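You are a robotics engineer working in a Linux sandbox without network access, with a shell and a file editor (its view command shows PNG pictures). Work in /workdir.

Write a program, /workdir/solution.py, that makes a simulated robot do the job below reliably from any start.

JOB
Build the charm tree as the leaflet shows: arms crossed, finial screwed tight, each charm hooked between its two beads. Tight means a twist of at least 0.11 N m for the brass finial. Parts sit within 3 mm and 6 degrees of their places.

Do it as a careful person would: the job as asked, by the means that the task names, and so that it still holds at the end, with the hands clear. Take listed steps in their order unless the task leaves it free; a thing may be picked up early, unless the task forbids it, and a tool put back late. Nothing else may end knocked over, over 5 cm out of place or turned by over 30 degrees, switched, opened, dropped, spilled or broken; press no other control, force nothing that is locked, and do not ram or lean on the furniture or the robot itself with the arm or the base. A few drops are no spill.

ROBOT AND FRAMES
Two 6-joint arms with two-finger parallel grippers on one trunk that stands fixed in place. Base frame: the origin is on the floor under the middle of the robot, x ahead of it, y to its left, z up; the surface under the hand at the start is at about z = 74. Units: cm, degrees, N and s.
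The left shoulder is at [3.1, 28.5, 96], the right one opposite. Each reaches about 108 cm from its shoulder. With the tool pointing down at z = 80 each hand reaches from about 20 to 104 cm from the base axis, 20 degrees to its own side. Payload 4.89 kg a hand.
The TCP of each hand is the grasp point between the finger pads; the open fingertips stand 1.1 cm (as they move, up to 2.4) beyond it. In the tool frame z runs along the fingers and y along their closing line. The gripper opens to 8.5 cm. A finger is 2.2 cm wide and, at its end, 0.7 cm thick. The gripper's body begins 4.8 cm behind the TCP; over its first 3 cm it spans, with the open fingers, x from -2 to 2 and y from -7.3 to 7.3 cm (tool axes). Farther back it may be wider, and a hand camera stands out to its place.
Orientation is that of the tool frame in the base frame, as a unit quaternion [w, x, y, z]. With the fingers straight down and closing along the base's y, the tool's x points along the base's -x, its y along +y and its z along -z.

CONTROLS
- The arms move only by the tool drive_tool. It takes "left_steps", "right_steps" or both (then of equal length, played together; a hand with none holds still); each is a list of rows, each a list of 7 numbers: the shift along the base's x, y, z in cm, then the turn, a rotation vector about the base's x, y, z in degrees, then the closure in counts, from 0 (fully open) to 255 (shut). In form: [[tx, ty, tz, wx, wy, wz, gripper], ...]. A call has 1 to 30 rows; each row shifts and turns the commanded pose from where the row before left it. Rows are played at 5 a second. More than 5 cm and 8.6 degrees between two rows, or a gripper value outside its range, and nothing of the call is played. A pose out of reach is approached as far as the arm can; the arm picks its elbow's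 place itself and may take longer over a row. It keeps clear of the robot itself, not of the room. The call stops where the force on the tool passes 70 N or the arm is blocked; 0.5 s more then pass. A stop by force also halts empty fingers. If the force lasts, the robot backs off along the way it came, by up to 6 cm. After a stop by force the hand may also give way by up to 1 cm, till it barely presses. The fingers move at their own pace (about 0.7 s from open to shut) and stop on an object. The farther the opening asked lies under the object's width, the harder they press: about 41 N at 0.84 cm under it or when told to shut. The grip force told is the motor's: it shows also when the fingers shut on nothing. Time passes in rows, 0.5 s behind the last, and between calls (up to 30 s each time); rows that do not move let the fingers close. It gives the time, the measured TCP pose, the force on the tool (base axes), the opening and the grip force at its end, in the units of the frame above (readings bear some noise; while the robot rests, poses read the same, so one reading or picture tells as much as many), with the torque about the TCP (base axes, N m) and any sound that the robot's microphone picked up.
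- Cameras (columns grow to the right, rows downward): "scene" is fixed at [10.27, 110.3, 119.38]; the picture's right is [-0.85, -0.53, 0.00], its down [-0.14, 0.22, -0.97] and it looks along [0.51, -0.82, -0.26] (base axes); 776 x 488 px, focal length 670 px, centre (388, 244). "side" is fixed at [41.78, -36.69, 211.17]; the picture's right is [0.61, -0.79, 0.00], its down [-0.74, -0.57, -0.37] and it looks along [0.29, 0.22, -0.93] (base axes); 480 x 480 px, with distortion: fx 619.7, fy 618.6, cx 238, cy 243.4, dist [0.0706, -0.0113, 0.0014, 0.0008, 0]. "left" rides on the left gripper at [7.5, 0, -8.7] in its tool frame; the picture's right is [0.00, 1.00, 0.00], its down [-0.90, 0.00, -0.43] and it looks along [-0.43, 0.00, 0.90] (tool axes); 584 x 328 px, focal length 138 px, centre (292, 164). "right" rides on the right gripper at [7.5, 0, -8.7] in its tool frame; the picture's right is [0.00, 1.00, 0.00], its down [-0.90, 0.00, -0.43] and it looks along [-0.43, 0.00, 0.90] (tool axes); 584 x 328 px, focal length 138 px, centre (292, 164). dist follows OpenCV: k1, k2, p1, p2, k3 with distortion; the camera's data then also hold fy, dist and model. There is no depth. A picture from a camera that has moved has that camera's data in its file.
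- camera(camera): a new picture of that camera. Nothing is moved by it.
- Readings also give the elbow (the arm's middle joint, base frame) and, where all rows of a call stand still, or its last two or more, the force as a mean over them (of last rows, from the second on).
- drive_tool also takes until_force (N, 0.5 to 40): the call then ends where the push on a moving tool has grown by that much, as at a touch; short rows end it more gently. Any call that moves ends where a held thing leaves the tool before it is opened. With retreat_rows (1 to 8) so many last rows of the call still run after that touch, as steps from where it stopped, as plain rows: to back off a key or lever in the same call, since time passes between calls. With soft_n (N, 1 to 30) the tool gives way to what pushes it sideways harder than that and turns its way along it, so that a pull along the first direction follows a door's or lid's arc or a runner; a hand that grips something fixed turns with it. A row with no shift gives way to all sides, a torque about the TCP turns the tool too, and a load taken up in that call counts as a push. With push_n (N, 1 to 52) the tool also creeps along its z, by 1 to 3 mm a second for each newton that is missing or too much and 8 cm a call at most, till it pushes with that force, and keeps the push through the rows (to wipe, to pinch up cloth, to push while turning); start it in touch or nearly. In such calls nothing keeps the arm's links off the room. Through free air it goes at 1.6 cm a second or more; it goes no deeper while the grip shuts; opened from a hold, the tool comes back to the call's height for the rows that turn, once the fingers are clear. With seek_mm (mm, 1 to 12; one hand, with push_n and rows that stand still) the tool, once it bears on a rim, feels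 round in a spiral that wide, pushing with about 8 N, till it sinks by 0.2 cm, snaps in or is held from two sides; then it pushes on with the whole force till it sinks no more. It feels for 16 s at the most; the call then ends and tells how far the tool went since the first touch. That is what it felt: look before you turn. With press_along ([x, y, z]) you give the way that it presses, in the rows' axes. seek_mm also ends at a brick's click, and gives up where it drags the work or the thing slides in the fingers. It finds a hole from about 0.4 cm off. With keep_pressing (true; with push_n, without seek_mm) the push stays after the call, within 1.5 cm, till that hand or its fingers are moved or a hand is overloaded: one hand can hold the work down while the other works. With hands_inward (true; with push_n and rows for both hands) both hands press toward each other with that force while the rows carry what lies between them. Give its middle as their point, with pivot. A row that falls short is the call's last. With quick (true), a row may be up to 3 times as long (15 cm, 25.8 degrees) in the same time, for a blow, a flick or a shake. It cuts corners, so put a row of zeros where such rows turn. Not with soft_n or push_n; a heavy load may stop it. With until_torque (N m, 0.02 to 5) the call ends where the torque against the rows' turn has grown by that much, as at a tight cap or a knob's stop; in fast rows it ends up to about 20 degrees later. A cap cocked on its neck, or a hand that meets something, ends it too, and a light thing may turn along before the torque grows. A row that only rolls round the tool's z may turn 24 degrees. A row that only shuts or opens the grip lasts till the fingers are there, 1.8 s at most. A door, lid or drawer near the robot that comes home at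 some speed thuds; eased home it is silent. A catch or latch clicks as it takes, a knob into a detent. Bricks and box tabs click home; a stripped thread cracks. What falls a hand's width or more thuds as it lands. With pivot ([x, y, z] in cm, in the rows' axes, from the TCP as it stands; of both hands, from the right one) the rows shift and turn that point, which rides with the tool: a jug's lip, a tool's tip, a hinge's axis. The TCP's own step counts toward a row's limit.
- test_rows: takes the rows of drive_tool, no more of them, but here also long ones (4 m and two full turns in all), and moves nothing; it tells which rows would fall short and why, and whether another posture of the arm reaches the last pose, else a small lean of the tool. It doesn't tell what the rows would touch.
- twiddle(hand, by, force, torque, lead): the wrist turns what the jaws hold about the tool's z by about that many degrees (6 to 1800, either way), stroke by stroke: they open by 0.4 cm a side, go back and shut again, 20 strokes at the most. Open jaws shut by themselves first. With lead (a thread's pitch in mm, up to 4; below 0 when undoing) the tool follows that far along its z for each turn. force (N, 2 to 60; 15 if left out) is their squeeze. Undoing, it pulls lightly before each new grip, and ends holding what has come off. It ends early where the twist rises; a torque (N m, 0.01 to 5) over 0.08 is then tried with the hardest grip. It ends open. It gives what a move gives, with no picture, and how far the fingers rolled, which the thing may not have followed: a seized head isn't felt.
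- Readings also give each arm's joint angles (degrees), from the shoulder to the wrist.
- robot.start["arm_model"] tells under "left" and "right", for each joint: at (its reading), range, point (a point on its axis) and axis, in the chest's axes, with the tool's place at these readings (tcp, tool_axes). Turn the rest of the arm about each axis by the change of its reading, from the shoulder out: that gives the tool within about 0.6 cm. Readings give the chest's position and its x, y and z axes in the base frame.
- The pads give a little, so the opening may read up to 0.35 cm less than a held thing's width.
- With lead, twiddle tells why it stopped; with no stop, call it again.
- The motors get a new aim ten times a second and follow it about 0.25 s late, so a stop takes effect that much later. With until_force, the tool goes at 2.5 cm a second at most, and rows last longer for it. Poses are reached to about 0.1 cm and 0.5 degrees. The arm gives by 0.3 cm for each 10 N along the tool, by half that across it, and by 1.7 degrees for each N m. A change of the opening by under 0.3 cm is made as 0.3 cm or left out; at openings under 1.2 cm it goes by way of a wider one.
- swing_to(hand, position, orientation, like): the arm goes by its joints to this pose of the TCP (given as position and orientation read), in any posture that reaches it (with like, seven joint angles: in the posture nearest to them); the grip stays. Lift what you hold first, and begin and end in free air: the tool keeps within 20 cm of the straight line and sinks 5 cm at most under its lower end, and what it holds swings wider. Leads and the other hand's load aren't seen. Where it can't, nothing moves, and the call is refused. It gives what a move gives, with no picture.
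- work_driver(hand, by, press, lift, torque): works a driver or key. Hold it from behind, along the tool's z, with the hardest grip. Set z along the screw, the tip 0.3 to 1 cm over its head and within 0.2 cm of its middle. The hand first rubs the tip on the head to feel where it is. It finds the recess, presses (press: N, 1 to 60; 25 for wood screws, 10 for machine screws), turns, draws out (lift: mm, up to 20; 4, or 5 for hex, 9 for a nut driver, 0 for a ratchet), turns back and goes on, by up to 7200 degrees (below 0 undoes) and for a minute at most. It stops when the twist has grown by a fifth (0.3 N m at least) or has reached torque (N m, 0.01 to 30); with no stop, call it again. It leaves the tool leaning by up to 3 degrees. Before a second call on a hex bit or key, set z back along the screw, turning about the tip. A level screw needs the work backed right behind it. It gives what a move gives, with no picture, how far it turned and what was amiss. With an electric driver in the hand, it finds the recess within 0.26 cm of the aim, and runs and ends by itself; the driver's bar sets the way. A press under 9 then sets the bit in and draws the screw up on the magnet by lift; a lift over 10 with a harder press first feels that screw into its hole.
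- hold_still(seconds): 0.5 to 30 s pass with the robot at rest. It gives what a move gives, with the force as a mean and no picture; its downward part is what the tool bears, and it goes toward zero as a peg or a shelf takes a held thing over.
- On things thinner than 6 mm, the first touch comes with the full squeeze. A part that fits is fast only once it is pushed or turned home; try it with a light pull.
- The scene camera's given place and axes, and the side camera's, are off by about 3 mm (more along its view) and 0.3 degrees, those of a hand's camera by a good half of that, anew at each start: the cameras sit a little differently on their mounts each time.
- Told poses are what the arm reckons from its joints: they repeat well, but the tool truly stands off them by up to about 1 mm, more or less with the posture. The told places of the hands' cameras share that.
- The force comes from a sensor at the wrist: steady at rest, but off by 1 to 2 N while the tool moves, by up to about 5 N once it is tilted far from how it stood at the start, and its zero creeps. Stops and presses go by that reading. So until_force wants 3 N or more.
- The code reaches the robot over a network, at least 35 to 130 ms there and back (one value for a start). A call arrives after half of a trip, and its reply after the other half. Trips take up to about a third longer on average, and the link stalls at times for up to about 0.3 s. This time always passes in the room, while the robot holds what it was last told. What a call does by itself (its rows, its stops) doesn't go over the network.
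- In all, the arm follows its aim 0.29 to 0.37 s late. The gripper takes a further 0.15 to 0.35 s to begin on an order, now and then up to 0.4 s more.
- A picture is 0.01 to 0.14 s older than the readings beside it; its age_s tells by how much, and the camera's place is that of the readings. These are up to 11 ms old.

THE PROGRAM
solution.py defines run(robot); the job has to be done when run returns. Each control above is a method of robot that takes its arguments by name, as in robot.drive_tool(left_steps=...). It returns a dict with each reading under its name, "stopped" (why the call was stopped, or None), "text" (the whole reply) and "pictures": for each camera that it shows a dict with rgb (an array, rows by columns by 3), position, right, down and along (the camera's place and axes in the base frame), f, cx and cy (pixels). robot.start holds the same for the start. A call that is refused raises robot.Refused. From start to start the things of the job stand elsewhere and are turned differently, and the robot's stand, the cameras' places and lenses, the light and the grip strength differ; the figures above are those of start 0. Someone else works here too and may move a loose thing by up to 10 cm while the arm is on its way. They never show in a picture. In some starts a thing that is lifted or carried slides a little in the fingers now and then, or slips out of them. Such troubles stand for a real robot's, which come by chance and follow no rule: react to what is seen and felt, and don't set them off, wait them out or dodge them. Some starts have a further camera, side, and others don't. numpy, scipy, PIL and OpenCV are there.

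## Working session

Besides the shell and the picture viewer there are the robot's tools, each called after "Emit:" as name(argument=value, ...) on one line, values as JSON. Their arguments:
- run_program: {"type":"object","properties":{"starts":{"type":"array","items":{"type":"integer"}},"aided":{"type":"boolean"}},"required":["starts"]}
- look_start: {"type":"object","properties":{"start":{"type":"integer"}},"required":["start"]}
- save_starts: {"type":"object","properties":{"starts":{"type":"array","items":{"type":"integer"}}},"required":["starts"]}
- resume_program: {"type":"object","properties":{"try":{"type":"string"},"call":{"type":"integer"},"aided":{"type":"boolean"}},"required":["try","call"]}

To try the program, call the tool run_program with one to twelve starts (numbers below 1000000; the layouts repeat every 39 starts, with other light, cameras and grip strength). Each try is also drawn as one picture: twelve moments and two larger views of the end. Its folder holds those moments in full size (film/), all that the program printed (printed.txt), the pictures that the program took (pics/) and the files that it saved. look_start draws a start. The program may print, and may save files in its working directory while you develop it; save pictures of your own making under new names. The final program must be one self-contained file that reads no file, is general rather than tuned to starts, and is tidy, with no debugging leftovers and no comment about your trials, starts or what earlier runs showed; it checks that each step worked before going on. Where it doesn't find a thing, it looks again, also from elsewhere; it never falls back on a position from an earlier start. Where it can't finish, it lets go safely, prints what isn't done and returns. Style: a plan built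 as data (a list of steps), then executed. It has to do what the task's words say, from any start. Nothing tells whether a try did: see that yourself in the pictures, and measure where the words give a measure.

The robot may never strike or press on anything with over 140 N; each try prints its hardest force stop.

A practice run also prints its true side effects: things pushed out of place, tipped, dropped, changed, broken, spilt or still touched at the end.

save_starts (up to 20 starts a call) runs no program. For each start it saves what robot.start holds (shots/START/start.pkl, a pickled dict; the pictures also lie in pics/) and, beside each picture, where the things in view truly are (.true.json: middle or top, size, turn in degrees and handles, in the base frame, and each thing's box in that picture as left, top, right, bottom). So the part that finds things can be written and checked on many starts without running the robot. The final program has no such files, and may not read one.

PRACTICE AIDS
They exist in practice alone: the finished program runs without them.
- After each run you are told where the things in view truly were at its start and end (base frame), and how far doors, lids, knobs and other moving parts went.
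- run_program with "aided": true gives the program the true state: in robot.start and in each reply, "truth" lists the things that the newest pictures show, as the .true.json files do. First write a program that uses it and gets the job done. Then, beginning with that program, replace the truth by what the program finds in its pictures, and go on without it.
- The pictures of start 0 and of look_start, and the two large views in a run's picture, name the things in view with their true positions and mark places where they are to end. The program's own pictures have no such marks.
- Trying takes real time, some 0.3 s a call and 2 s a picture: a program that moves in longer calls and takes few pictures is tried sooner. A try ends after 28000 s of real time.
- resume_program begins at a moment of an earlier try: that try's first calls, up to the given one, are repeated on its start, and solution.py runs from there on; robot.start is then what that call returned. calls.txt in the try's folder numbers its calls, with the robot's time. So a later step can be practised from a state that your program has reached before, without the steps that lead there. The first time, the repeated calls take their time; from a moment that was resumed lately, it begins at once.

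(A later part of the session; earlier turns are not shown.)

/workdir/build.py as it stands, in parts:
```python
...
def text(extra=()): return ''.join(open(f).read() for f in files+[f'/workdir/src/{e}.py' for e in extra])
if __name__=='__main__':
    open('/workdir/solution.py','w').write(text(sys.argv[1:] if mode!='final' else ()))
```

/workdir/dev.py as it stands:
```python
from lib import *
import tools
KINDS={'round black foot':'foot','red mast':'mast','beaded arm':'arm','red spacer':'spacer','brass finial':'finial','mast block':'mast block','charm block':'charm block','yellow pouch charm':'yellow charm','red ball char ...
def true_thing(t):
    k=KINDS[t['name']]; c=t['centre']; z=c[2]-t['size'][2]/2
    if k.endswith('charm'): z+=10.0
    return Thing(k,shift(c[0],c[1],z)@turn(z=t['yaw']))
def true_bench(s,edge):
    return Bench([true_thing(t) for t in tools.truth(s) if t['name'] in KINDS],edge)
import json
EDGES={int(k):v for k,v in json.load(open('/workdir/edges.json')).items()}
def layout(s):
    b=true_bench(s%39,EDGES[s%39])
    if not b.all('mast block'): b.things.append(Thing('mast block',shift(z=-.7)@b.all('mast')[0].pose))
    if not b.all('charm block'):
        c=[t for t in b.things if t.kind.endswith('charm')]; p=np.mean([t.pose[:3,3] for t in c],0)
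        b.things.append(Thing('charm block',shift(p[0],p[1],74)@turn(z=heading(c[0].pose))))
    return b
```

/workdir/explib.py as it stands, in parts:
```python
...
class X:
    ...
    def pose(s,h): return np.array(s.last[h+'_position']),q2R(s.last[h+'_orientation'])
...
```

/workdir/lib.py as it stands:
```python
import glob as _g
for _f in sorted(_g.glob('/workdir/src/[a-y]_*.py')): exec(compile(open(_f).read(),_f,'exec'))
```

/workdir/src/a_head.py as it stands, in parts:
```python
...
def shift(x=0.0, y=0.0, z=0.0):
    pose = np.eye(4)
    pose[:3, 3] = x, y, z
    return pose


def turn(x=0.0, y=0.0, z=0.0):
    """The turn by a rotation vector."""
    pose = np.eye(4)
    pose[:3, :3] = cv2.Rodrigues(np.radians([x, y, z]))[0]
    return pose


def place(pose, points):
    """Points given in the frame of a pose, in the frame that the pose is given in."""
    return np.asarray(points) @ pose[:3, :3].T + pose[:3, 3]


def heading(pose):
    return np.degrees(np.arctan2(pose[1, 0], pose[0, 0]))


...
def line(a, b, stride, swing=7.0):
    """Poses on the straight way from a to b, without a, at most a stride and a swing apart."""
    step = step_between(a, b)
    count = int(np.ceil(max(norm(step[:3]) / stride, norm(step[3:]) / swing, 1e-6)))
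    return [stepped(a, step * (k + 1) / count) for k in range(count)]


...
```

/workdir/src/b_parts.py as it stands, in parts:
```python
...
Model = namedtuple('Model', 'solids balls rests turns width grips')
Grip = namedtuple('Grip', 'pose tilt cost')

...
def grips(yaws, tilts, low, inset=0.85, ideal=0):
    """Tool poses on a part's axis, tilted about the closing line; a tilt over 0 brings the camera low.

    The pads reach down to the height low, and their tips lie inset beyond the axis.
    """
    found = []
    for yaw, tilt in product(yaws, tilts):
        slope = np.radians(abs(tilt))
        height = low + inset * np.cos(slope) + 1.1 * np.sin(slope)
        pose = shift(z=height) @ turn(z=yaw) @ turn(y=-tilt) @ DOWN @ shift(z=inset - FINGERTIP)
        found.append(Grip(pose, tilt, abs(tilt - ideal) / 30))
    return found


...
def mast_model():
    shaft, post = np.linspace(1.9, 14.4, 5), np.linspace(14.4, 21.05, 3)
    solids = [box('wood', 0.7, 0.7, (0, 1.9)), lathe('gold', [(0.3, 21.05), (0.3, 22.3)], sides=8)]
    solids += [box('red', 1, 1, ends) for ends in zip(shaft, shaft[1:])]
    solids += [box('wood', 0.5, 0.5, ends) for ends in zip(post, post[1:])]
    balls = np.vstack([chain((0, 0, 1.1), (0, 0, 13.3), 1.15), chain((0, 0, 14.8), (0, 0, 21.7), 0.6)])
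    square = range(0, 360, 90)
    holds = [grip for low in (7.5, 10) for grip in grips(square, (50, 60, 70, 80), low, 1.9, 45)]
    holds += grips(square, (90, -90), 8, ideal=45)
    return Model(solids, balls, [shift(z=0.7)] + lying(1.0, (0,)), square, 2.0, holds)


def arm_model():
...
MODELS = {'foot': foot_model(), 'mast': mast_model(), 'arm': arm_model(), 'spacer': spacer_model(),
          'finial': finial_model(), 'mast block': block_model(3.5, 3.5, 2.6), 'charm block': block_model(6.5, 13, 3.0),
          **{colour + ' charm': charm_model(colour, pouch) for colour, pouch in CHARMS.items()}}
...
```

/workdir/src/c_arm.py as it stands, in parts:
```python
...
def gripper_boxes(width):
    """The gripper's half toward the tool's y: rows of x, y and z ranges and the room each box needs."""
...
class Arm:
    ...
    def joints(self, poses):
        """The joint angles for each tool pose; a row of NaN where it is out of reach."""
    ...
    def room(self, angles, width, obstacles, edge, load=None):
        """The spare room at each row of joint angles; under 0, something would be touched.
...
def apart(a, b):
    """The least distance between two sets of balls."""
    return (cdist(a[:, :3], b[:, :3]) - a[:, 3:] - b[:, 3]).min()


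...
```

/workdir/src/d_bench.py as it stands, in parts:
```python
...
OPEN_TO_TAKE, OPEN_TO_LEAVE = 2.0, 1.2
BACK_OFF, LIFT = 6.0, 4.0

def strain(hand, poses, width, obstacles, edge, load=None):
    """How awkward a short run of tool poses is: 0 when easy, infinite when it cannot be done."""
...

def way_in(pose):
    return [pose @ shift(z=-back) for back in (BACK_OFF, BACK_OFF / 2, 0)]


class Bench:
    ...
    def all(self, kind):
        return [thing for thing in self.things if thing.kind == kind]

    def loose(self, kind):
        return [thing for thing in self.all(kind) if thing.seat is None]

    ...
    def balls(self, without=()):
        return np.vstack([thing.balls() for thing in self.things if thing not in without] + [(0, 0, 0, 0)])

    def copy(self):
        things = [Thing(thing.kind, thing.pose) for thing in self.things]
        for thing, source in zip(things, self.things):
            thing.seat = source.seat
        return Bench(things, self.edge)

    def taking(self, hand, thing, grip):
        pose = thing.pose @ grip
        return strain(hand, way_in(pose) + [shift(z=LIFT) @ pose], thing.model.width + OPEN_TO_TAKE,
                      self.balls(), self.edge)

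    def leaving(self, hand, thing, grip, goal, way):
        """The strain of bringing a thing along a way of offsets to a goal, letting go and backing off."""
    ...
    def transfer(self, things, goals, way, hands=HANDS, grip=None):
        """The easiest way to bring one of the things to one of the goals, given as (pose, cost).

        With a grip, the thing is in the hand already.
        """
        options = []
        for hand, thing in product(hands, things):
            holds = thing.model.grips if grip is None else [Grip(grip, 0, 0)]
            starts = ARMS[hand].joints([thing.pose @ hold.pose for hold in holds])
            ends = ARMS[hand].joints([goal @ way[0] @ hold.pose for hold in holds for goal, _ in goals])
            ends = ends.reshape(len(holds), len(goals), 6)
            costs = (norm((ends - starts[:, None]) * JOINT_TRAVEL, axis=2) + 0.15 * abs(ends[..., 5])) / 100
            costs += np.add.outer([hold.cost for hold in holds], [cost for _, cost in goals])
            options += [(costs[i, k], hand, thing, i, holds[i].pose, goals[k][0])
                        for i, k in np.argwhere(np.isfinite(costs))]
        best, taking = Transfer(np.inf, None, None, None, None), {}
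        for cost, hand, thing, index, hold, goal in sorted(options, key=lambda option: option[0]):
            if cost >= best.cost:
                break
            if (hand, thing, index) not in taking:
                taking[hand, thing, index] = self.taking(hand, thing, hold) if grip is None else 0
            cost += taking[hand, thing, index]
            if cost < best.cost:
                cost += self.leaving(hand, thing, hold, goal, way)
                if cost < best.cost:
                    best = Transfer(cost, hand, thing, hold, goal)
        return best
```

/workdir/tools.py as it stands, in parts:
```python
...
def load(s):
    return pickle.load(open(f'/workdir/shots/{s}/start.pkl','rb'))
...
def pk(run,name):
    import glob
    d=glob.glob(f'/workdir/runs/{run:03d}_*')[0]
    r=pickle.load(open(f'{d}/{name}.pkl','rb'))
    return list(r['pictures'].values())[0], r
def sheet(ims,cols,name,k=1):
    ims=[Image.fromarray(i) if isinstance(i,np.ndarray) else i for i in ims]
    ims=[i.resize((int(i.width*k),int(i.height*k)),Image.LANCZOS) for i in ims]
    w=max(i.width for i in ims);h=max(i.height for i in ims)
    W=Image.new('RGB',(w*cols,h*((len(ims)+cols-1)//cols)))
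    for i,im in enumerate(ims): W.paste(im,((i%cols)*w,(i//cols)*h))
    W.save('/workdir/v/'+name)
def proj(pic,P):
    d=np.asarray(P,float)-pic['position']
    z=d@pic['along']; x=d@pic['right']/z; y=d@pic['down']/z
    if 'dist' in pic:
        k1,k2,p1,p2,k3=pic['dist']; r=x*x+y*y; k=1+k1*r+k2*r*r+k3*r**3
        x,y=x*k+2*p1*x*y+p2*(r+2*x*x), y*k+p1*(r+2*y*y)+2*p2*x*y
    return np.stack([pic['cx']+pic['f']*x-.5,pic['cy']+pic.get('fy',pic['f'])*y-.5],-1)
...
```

```bash
cd /workdir && cat > show.py <<'EOF'
from dev import *
def draw(b,k=6,site=None):
    im=np.full((int(70*k),int(110*k),3),235,np.uint8)
    col={'foot':(30,30,30),'mast':(200,0,0),'arm':(90,90,0),'spacer':(255,0,0),'finial':(220,170,0),'mast block':(190,140,90),'charm block':(190,140,90),'yellow charm':(230,210,0),'red charm':(220,0,0),'green charm':(0,150,0),'blue charm':(0,0,200)}
    P=lambda x,y:(int((55-y)*k),int((122-x)*k))
    for x in range(60,121,10): cv2.line(im,P(x,55),P(x,-55),(200,200,200)); cv2.putText(im,str(x),P(x,55),0,.4,(0,0,0))
    for y in range(-50,51,10): cv2.line(im,P(52,y),P(122,y),(200,200,200)); cv2.putText(im,str(y),P(53,y),0,.4,(0,0,0))
    cv2.line(im,P(b.edge,55),P(b.edge,-55),(0,0,0))
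    for t in sorted(b.things,key=lambda t:t.pose[2,3]):
        for s in t.model.solids:
            w=place(t.pose,s.points); cv2.fillConvexPoly(im,cv2.convexHull(np.array([P(*p[:2]) for p in w])),col[t.kind])
    if site is not None: cv2.circle(im,P(*site[:2,3]),int(7.2*k),(255,0,255))
    return im
if __name__=='__main__':
    import sys
    tools.sheet([draw(layout(int(s))) for s in sys.argv[1:]],2,'a.png')
EOF
python3 show.py 9 24 28 27; python3 - <<'EOF'
import sys,time; sys.path.insert(0,'/workdir')
from dev import *
b=layout(24); m=b.all('mast')[0]; print(m.pose[:3,3],heading(m.pose))
for yaw in range(0,360,90):
  for low in (7.5,10,12):
    for g in grips((yaw,),(50,60,70,80,90,-60,-70,-80,-90),low,1.9):
        T=m.pose@g.pose
        JOINT_LOW[2]=2
        q=ARMS['left'].joints([T,shift(z=3)@T])
        if not np.isnan(q).all(): print(yaw,low,g.tilt,q.round(0).tolist(),ARMS['left'].room(np.nan_to_num(q),4,b.balls(),b.edge).round(1))
EOF
```

```text
[107.4   11.3   74.65] -69.0
```

View /workdir/v/a.png

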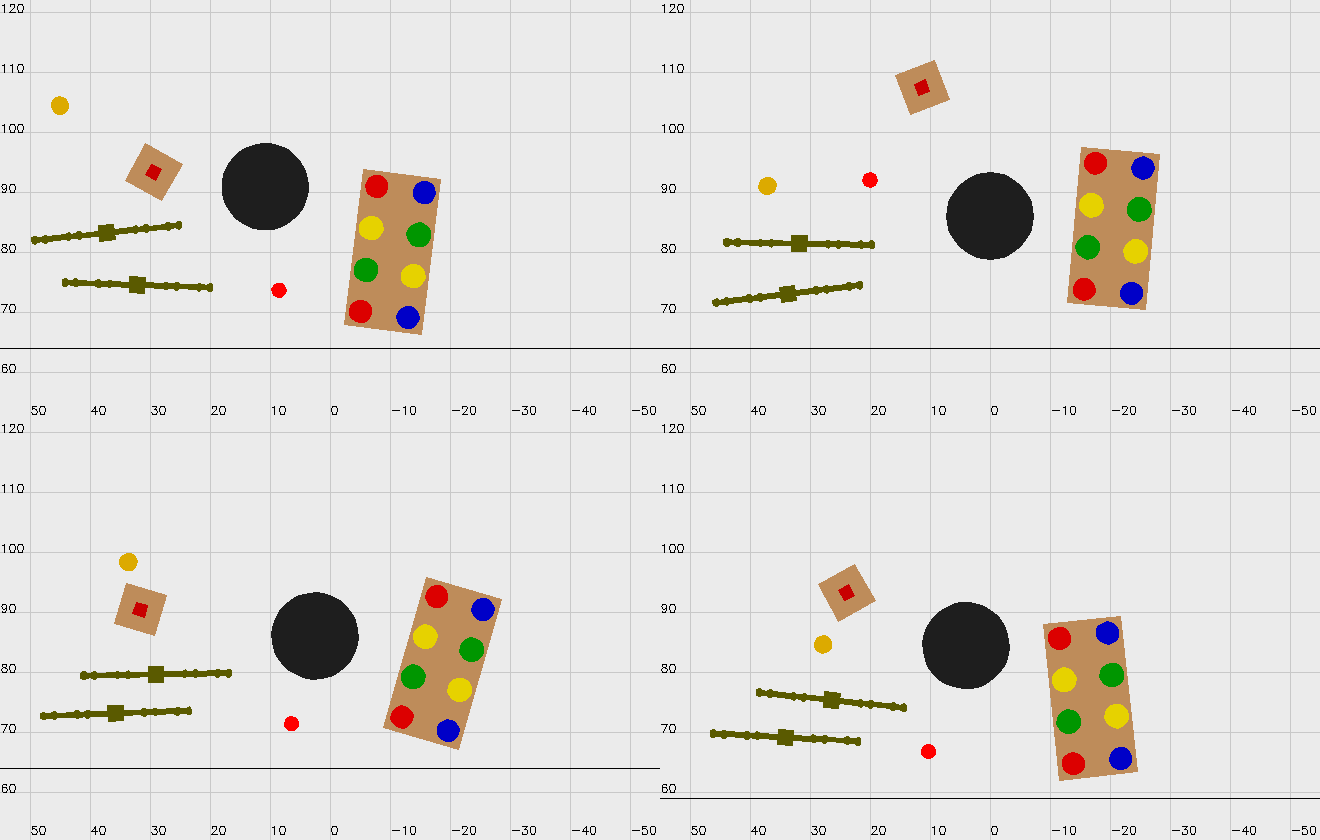

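```bash
cd /workdir && python3 - <<'EOF'
import sys,time; sys.path.insert(0,'/workdir')
from dev import *
JOINT_LOW[2]=1
for s in (24,1,4):
  b=layout(s); m=b.all('mast')[0]; print(s,m.pose[:3,3],heading(m.pose))
  for inset in (1.9,0.85,0.3):
    for off in (0,5,10,15,20):
      best=(0,)
      for yaw in [a+sg*off for a in range(0,360,90) for sg in (1,-1)]:
        for low in (7.5,10,11.5):
          for g in grips((yaw,),range(45,91,5),low,inset):
            T=m.pose@g.pose
            q=ARMS['left'].joints([T,shift(z=2.6)@T])
            if not np.isnan(q).any(): best=max(best,(round(q[:,2].min()),yaw,low,g.tilt,q[0].round().tolist()))
      print('  ',inset,off,best)
EOF
```

```text
24 [107.4   11.3   74.65] -69.0
   1.9 0 (0,)
   1.9 5 (0,)
   1.9 10 (11, 80, 11.5, 60, [15.0, 88.0, 11.0, 156.0, 112.0, 13.0])
   1.9 15 (20, 75, 11.5, 60, [13.0, 84.0, 20.0, 162.0, 107.0, 10.0])
   1.9 20 (25, 70, 11.5, 60, [12.0, 81.0, 25.0, 165.0, 101.0, 7.0])
   0.85 0 (0,)
   0.85 5 (8, 85, 11.5, 60, [16.0, 89.0, 8.0, 152.0, 117.0, 17.0])
   0.85 10 (19, 80, 11.5, 60, [15.0, 84.0, 19.0, 160.0, 112.0, 14.0])
   0.85 15 (25, 75, 11.5, 65, [14.0, 83.0, 25.0, 172.0, 108.0, 9.0])
   0.85 20 (30, 70, 11.5, 65, [13.0, 81.0, 30.0, 175.0, 102.0, 6.0])
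   0.3 0 (0,)
   0.3 5 (13, 85, 11.5, 60, [16.0, 86.0, 13.0, 155.0, 117.0, 17.0])
   0.3 10 (22, 80, 11.5, 65, [15.0, 84.0, 22.0, 169.0, 114.0, 12.0])
   0.3 15 (28, 75, 11.5, 65, [14.0, 81.0, 28.0, 173.0, 108.0, 9.0])
   0.3 20 (32, 70, 11.5, 65, [13.0, 79.0, 32.0, 176.0, 102.0, 6.0])
1 [107.4   11.3   74.65] -97.0
   1.9 0 (30, 90, 11.5, 65, [10.0, 81.0, 30.0, 175.0, 93.0, 1.0])
   1.9 5 (31, 85, 11.5, 65, [9.0, 80.0, 31.0, 176.0, 87.0, -1.0])
   1.9 10 (32, 80, 11.5, 65, [8.0, 80.0, 32.0, 176.0, 81.0, -4.0])
   1.9 15 (32, 75, 11.5, 65, [6.0, 80.0, 32.0, 176.0, 76.0, -7.0])
   1.9 20 (31, 70, 11.5, 65, [5.0, 80.0, 31.0, 174.0, 70.0, -10.0])
   0.85 0 (34, 90, 11.5, 65, [10.0, 78.0, 34.0, 178.0, 93.0, 1.0])
   0.85 5 (36, 85, 11.5, 65, [9.0, 78.0, 36.0, 179.0, 87.0, -1.0])
   0.85 10 (37, 80, 11.5, 65, [7.0, 77.0, 37.0, 179.0, 81.0, -4.0])
   0.85 15 (36, 75, 11.5, 70, [6.0, 80.0, 36.0, 184.0, 75.0, -6.0])
   0.85 20 (36, 70, 11.5, 65, [5.0, 78.0, 36.0, 177.0, 70.0, -10.0])
   0.3 0 (37, 90, 11.5, 65, [10.0, 77.0, 37.0, 179.0, 93.0, 1.0])
   0.3 5 (38, 85, 11.5, 65, [9.0, 77.0, 38.0, 180.0, 87.0, -1.0])
   0.3 10 (39, 80, 11.5, 65, [7.0, 76.0, 39.0, 180.0, 81.0, -4.0])
   0.3 15 (39, 75, 11.5, 65, [6.0, 76.0, 39.0, 179.0, 76.0, -7.0])
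   0.3 20 (38, 70, 11.5, 65, [5.0, 77.0, 38.0, 178.0, 70.0, -10.0])
4 [107.7   14.3   74.65] -87.0
   1.9 0 (28, 90, 11.5, 65, [11.0, 82.0, 28.0, 173.0, 103.0, 6.0])
   1.9 5 (31, 85, 11.5, 65, [10.0, 80.0, 31.0, 176.0, 97.0, 3.0])
   1.9 10 (33, 80, 11.5, 65, [8.0, 79.0, 33.0, 177.0, 91.0, 1.0])
   1.9 15 (34, 75, 11.5, 65, [7.0, 78.0, 34.0, 178.0, 85.0, -2.0])
   1.9 20 (35, 70, 11.5, 65, [5.0, 78.0, 35.0, 178.0, 80.0, -5.0])
   0.85 0 (32, 90, 11.5, 65, [11.0, 79.0, 32.0, 176.0, 103.0, 6.0])
   0.85 5 (35, 85, 11.5, 65, [10.0, 78.0, 35.0, 178.0, 97.0, 3.0])
   0.85 10 (37, 80, 11.5, 70, [8.0, 79.0, 37.0, 186.0, 91.0, 0.0])
   0.85 15 (39, 75, 11.5, 65, [7.0, 76.0, 39.0, 180.0, 85.0, -2.0])
   0.85 20 (39, 70, 11.5, 65, [5.0, 76.0, 39.0, 180.0, 79.0, -5.0])
   0.3 0 (35, 90, 11.5, 65, [11.0, 78.0, 35.0, 177.0, 103.0, 6.0])
   0.3 5 (38, 85, 11.5, 65, [10.0, 77.0, 38.0, 179.0, 97.0, 3.0])
   0.3 10 (40, 80, 11.5, 65, [8.0, 76.0, 40.0, 181.0, 91.0, 1.0])
   0.3 15 (41, 75, 11.5, 65, [7.0, 76.0, 41.0, 181.0, 85.0, -2.0])
   0.3 20 (41, 70, 11.5, 65, [5.0, 75.0, 41.0, 181.0, 79.0, -5.0])
```

```bash
cd /workdir && python3 - <<'EOF'
import re
p='src/b_parts.py'; s=open(p).read()
s=s.replace("Grip = namedtuple('Grip', 'pose tilt cost')","Grip = namedtuple('Grip', 'pose cost askew', defaults=(0, 0))")
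s=s.replace("found.append(Grip(pose, tilt, abs(tilt - ideal) / 30))","found.append(Grip(pose, abs(tilt - ideal) / 30))")
s=s.replace("""    holds += grips(square, (90, -90), 8, ideal=45)
""","""    holds += grips(square, (90, -90), 8, ideal=45)
    holds += [Grip(grip.pose, 2 + abs(askew) / 12, askew)
              for askew in (0, 10, -10, 17, -17) for grip in grips(square, (62,), 11.3)]
""")
open(p,'w').write(s)
p='src/d_bench.py'; s=open(p).read()
s=s.replace("""        pose = thing.pose @ grip
        return strain(""","""        pose = gripping(thing, grip)
        return strain(""")
s=s.replace('''def way_in(pose):''','''def gripping(thing, grip):
    """The tool's pose to take a thing; one taken askew turns square as the fingers shut."""
    return thing.pose @ turn(z=grip.askew) @ grip.pose


def way_in(pose):''')
s=s.replace("[Grip(grip, 0, 0)]","[Grip(grip)]").replace("[thing.pose @ hold.pose for hold in holds]","[gripping(thing, hold) for hold in holds]")
s=s.replace("i, holds[i].pose, goals","i, holds[i], goals").replace("self.leaving(hand, thing, hold, goal, way)","self.leaving(hand, thing, hold.pose, goal, way)")
s=s.replace("BACK_OFF, LIFT = 6.0, 4.0","BACK_OFF, LIFT = 6.0, 3.2")
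s+='''
    def free_spots(self, radius, without, liking, count, keep_off=np.zeros((0, 4))):
        """Up to count well-spread (cost, x, y) with room for a disc, the best liked first."""
        others = np.vstack([self.balls(without), keep_off])
        spots, chosen = [], []
        for x, y in product(np.arange(self.edge + radius + 2, self.edge + 33, 1.5), np.arange(-14, 42, 1.5)):
            room = (norm(others[:, :2] - (x, y), axis=1) - others[:, 3]).min() - radius
            if room > 1.0:
                spots.append((liking(x, y) + 2 * max(0, 1 - room / 5), x, y))
        for cost, x, y in sorted(spots):
            if len(chosen) < count and all(np.hypot(x - u, y - v) > 4 for _, u, v in chosen):
                chosen.append((cost, x, y))
        return chosen

    def in_the_way(self, site):
        """The small loose parts that stand on a site for the tree, or too close to it."""
        return [thing for thing in self.loose('spacer') + self.loose('finial') if gap(thing.pose, site) < 10.5]

    def resting_places(self, thing, site):
        """Goals on the bare table for a part, away from the tree's site."""
        reach = norm(thing.model.balls[:, :2], axis=1).max() + 2.5
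        spots = self.free_spots(reach, [thing], lambda x, y: np.hypot(x - self.edge - 16, y - 18) / 15, 4,
                                np.array([(*site[:3, 3], 12.0)]))
        return [(shift(x, y, TABLE) @ turn(z=yaw), cost) for cost, x, y in spots for yaw in thing.model.turns]

    def rehearse(self, steps, site, limit):
        """What all the steps would cost with the tree at a site; infinite from the limit on."""
        bench = self.copy()
        moves = [([thing], bench.resting_places(thing, site), SETTING, None) for thing in bench.in_the_way(site)]
        total = 2.0 * len(moves)
        for things, goals, way, seat in moves + [(step.kind, goals_for(step, site), step.way, step.seat) for step in steps]:
            best = bench.transfer(things if seat is None else bench.loose(things), goals, way)
            total += best.cost
            if total >= limit:
                return np.inf
            best.thing.pose, best.thing.seat = best.goal, seat
        return total

    def choose_site(self, steps):
        """Where, and how turned, the foot should stand so that every step is within easy reach."""
        foot = self.all('foot')[0]

        def liking(x, y):
            here = shift(x, y, TABLE)
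            return np.hypot(max(x - 66, 0), 0.7 * y) / 4 + 2 * len(self.in_the_way(here)) + gap(here, foot.pose) / 30

        best, best_cost = None, np.inf
        small = self.loose('spacer') + self.loose('finial')
        for rank, (_, x, y) in enumerate(self.free_spots(7.2, [foot] + small, liking, 14)):
            for yaw in (45, 135, 0, 90) if rank < 4 or best is None else ():
                site = shift(x, y, TABLE) @ turn(z=yaw)
                crowding = 3 * max(0, 1 - apart(foot.balls(site), self.balls([foot] + self.in_the_way(site))) / 5)
                cost = crowding + self.rehearse(steps, site, best_cost - crowding)
                if cost < best_cost:
                    best, best_cost = site, cost
        return best


def goals_for(step, site):
    """The poses, with their costs, in which a step's part may sit on a tree at a site."""
    if step.kind.endswith('charm'):
        return [(site @ step.seat, 0), (site @ step.seat @ turn(z=180), 0.7)]
    return [(site @ step.seat @ turn(z=yaw), 0) for yaw in MODELS[step.kind].turns]


def sinking(*heights):
    return [shift(z=height) for height in heights]


SETTING = sinking(1.5, 0.6, 0)
'''
s=s.replace("""        options = []
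        for hand, thing in product(hands, things):""","""        options = []
        for hand, thing in product(hands, things if goals else []):""")
open(p,'w').write(s)
EOF
cat > src/y_plan.py <<'EOF'


Step = namedtuple('Step', 'name kind seat way')

HOOKING = [shift(-4, 0, 2.25), shift(-0.8, 0, 2.25), shift(-0.3, 0, 1.85), shift(0, 0, 1.25), shift(0, 0, 0.08)]
LOWER, UPPER = shift(z=16.1), shift(z=21.5) @ turn(z=90)

PLAN = [Step('foot', 'foot', np.eye(4), SETTING),
        Step('mast', 'mast', shift(z=1.7), sinking(3.2, 1.9, 0)),
        Step('lower arm', 'arm', LOWER, sinking(9.0, 7.0, 0.8)),
        Step('spacer', 'spacer', shift(z=17.5), sinking(7.6, 5.3, 0)),
        Step('upper arm', 'arm', UPPER, sinking(3.6, 1.3, 0)),
        Step('finial', 'finial', shift(z=22.9), sinking(2.2, 1.1, 0.6))]
for colour, arm, reach, way in (('yellow', LOWER, 5.6, 90), ('red', LOWER, 11.2, 90), ('green', UPPER, 5.6, -90), ('blue', UPPER, 11.2, -90)):
    PLAN += [Step(colour, colour + ' charm', arm @ shift(side * reach, 0, 0.33) @ turn(z=way), HOOKING) for side in (1, -1)]
EOF
cat > study.py <<'EOF'
import sys,time
from dev import *
for s in range(int(sys.argv[1]),39,2):
    b=layout(s); t=time.time(); site=b.choose_site(PLAN); t=time.time()-t
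    print(s,b.edge,None if site is None else (site[:2,3].round(1),round(heading(site)),round(b.rehearse(PLAN,site,99),1),[x.kind for x in b.in_the_way(site)], round(apart(b.all('foot')[0].balls(site),b.balls(b.all('foot')+b.in_the_way(site))),1)),round(t),flush=True)
EOF
export OMP_NUM_THREADS=1 OPENBLAS_NUM_THREADS=1; python3 study.py 0 > v/s0.txt & python3 study.py 1 > v/s1.txt; wait; cat v/s0.txt v/s1.txt | sort -n | sed 's/np.float64//g;s/array//'
```

```text
Still running in the background as job /tmp/bash_jobs.1000/3ca1944c9a8d (pid 2195).
```

```bash
cd /workdir && cat v/s0.txt v/s1.txt | sort -n | sed 's/np.float64//g;s/array//'
```

```text
0 59.0 (([71.2,  2.5]), 135, (24.0), [], (3.9)) 25
1 64.0 (([73.2, -8. ]), 135, (25.2), [], (5.5)) 19
2 59.0 (([68.2, -2. ]), 45, (22.3), [], (3.7)) 39
3 59.0 (([72.7, -0.5]), 135, (24.1), [], (6.4)) 29
4 64.0 (([73.2, -3.5]), 135, (25.8), [], (5.5)) 27
5 59.0 (([68.2, -0.5]), 45, (23.5), [], (7.1)) 34
6 59.0 (([68.2,  8.5]), 0, (24.2), [], (8.4)) 21
7 59.0 (([68.2, 11.5]), 45, (23.2), [], (5.1)) 33
8 59.0 (([68.2, 10. ]), 45, (24.0), [], (2.7)) 30
9 64.0 (([73.2,  8.5]), 90, (33.0), ['spacer'], (3.8)) 34
10 69.0 (([78.2, -2. ]), 135, (28.0), [], (6.3)) 23
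11 59.0 (([68.2, -5. ]), 135, (22.8), [], (8.6)) 44
12 59.0 (([68.2,  8.5]), 45, (24.3), [], (2.5)) 30
13 64.0 (([73.2, -5. ]), 135, (27.2), [], (10.0)) 24
14 64.0 (([73.2, 16. ]), 0, (25.1), [], (6.6)) 16
15 59.0 (([68.2,  4. ]), 0, (22.2), [], (5.4)) 26
16 59.0 (([68.2, -0.5]), 45, (22.3), [], (7.5)) 32
17 59.0 (([68.2, -0.5]), 45, (22.4), [], (6.8)) 31
18 59.0 (([68.2, 10. ]), 45, (25.3), [], (4.5)) 39
19 59.0 (([68.2, 10. ]), 45, (23.9), [], (5.7)) 27
20 59.0 (([68.2, -5. ]), 135, (22.0), [], (6.0)) 33
21 64.0 (([73.2,  8.5]), 0, (27.2), [], (8.2)) 11
22 59.0 (([72.7, -0.5]), 45, (22.2), [], (5.2)) 33
23 59.0 (([68.2, 11.5]), 45, (23.9), [], (4.3)) 26
24 64.0 (([73.2, -0.5]), 135, (29.1), [], (5.4)) 33
25 59.0 (([68.2,  4. ]), 0, (22.2), [], (4.5)) 31
26 59.0 (([68.2, -9.5]), 135, (23.4), [], (4.6)) 37
27 59.0 (([68.2,  4. ]), 0, (24.9), ['spacer'], (4.1)) 34
28 64.0 (([73.2,  4. ]), 45, (26.5), ['spacer'], (6.2)) 28
29 59.0 (([78.7, 11.5]), 45, (25.2), [], (4.2)) 26
30 59.0 (([68.2, -0.5]), 135, (23.3), [], (4.0)) 30
31 64.0 (([73.2, -5. ]), 135, (24.1), [], (10.5)) 22
32 59.0 (([68.2,  5.5]), 135, (23.2), [], (2.1)) 34
33 59.0 (([68.2, -0.5]), 90, (22.5), [], (8.8)) 28
34 59.0 (([68.2,  8.5]), 45, (23.2), [], (9.8)) 32
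35 59.0 (([68.2, -3.5]), 0, (23.0), [], (3.9)) 29
37 59.0 (([71.2,  2.5]), 45, (23.9), [], (5.0)) 27
```

```bash
cd /workdir && cat v/s0.txt v/s1.txt | sort -n | sed 's/np.float64//g;s/array//' | tail -3; cat > v/t.py <<'EOF'
import sys; sys.path.insert(0,'/workdir')
from dev import *
ims=[]
for g in (0,120,180,255):
    p,r=tools.pk(4,f'g{g}'); w=r['left_grip_width']
    T=np.eye(4); T[:3,:3]=Rotation.from_quat(r['left_orientation'],scalar_first=True).as_matrix(); T[:3,3]=r['left_position']
    k=2.7; im=cv2.resize(np.clip((p['rgb']/255.)**.6*255,0,255).astype(np.uint8),None,fx=k,fy=k,interpolation=cv2.INTER_CUBIC)
    for b in gripper_boxes(w)[:5]:
        for s in (1,):
            P=np.array(list(product(b[0:2],s*b[2:4],b[4:6]))); u=(tools.proj(p,place(T,P))+.5)*k
            cv2.polylines(im,[cv2.convexHull(u.astype(np.int32))],True,(255,0,0))
    ims.append(im[int(150*k):]); print(w, place(inv(T),p['position']), T[:3,:3].T@p['along'],p['f'])
tools.sheet(ims,1,'a.png')
EOF
python3 v/t.py
```

```text
36 59.0 (([74.2, -3.5]), 135, (22.3), [], (4.9)) 35
37 59.0 (([71.2,  2.5]), 45, (23.9), [], (5.0)) 27
38 59.0 (([68.2,  4. ]), 0, (24.0), [], (7.5)) 19Traceback (most recent call last):
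  File "/workdir/v/t.py", line 5, in <module>
    p,r=tools.pk(4,f'g{g}'); w=r['left_grip_width']
                               ~^^^^^^^^^^^^^^^^^^^
KeyError: 'left_grip_width'
```

View /workdir/v/a.png

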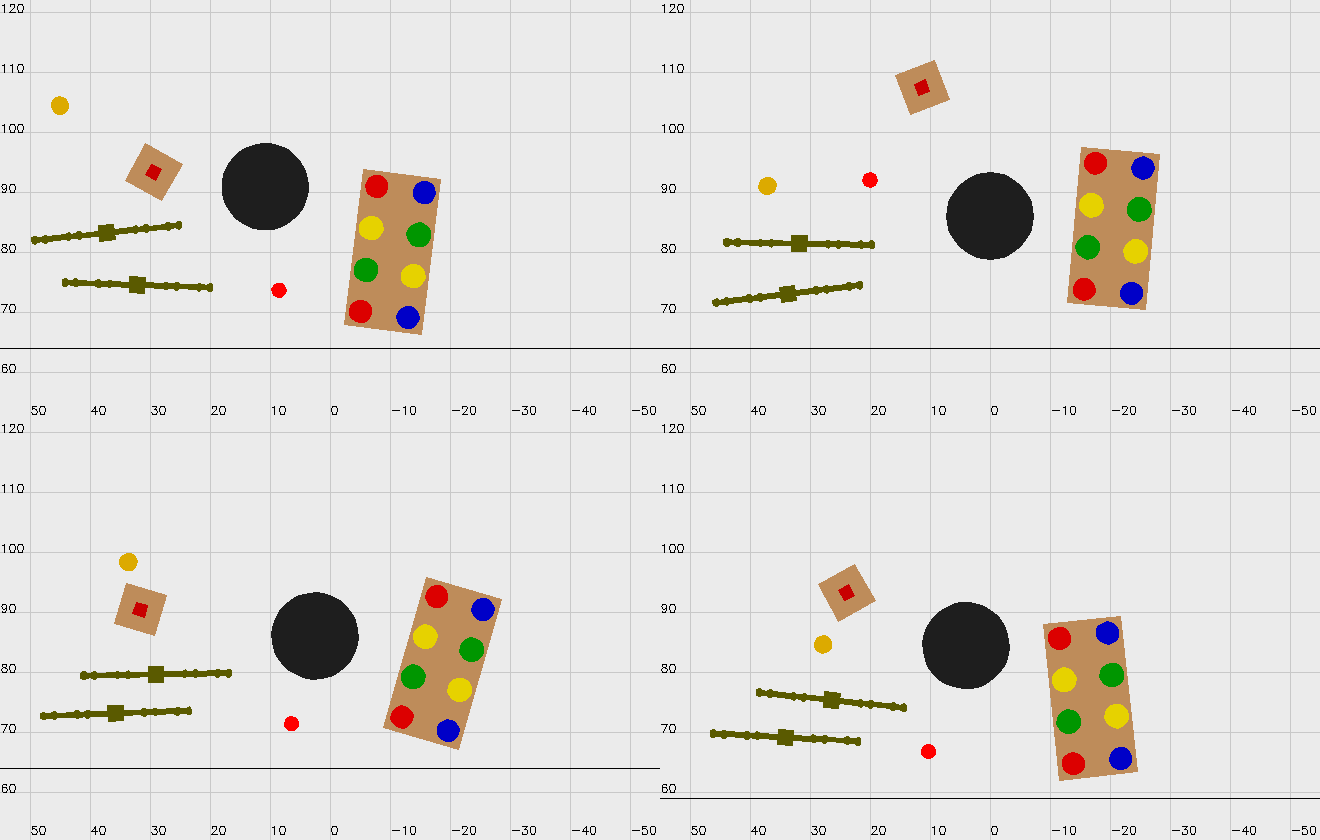

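```bash
cd /workdir && python3 - <<'EOF'
import sys; sys.path.insert(0,'/workdir')
import tools
p,r=tools.pk(4,'g0'); print(r.keys(), r['text'], {k:v for k,v in p.items() if k!='rgb'})
EOF
cat > v/t.py <<'EOF'
import sys; sys.path.insert(0,'/workdir')
from dev import *
d=tools.load(16); p=d['pictures']['left']
T=np.eye(4); T[:3,:3]=Rotation.from_quat(d['left_orientation'],scalar_first=True).as_matrix(); T[:3,3]=d['left_position']
def camT(p):
    C=np.eye(4); C[:3]=np.c_[p['right'],p['down'],p['along'],p['position']]; return C
M=inv(T)@camT(p); print(M.round(4))
ims=[]
for g,w in ((0,8.52),(120,4.5),(180,2.5),(255,0.0)):
    p,r=tools.pk(4,f'g{g}'); T=camT(p)@inv(M)
    k=2.7; im=cv2.resize(np.clip((p['rgb']/255.)**.6*255,0,255).astype(np.uint8),None,fx=k,fy=k,interpolation=cv2.INTER_CUBIC)
    for b in gripper_boxes(w)[:5]:
        for s in (1,):
            P=np.array(list(product(b[0:2],s*b[2:4],b[4:6]))); u=(tools.proj(p,place(T,P))+.5)*k
            cv2.polylines(im,[cv2.convexHull(u.astype(np.int32))],True,(255,0,0))
    ims.append(im[int(150*k):])
tools.sheet(ims,1,'a.png')
EOF
python3 v/t.py
```

```text
dict_keys(['stopped', 'text', 'taken', 'truth', 'pictures']) taken {'position': array([ 54.49,  10.07, 108.76]), 'right': array([-2.e-04,  1.e+00, -5.e-04]), 'down': array([9.024e-01, 3.000e-04, 4.311e-01]), 'along': array([ 4.311e-01, -4.000e-04, -9.024e-01]), 'f': 138.5, 'cx': 292.0, 'cy': 164.0, 'age_s': 0.044}
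[[-1.000e-04 -9.023e-01 -4.312e-01  7.480e+00]
 [ 1.000e+00  0.000e+00 -2.000e-04  6.000e-02]
 [ 2.000e-04 -4.312e-01  9.023e-01 -8.770e+00]
 [ 0.000e+00  0.000e+00  0.000e+00  1.000e+00]]
```

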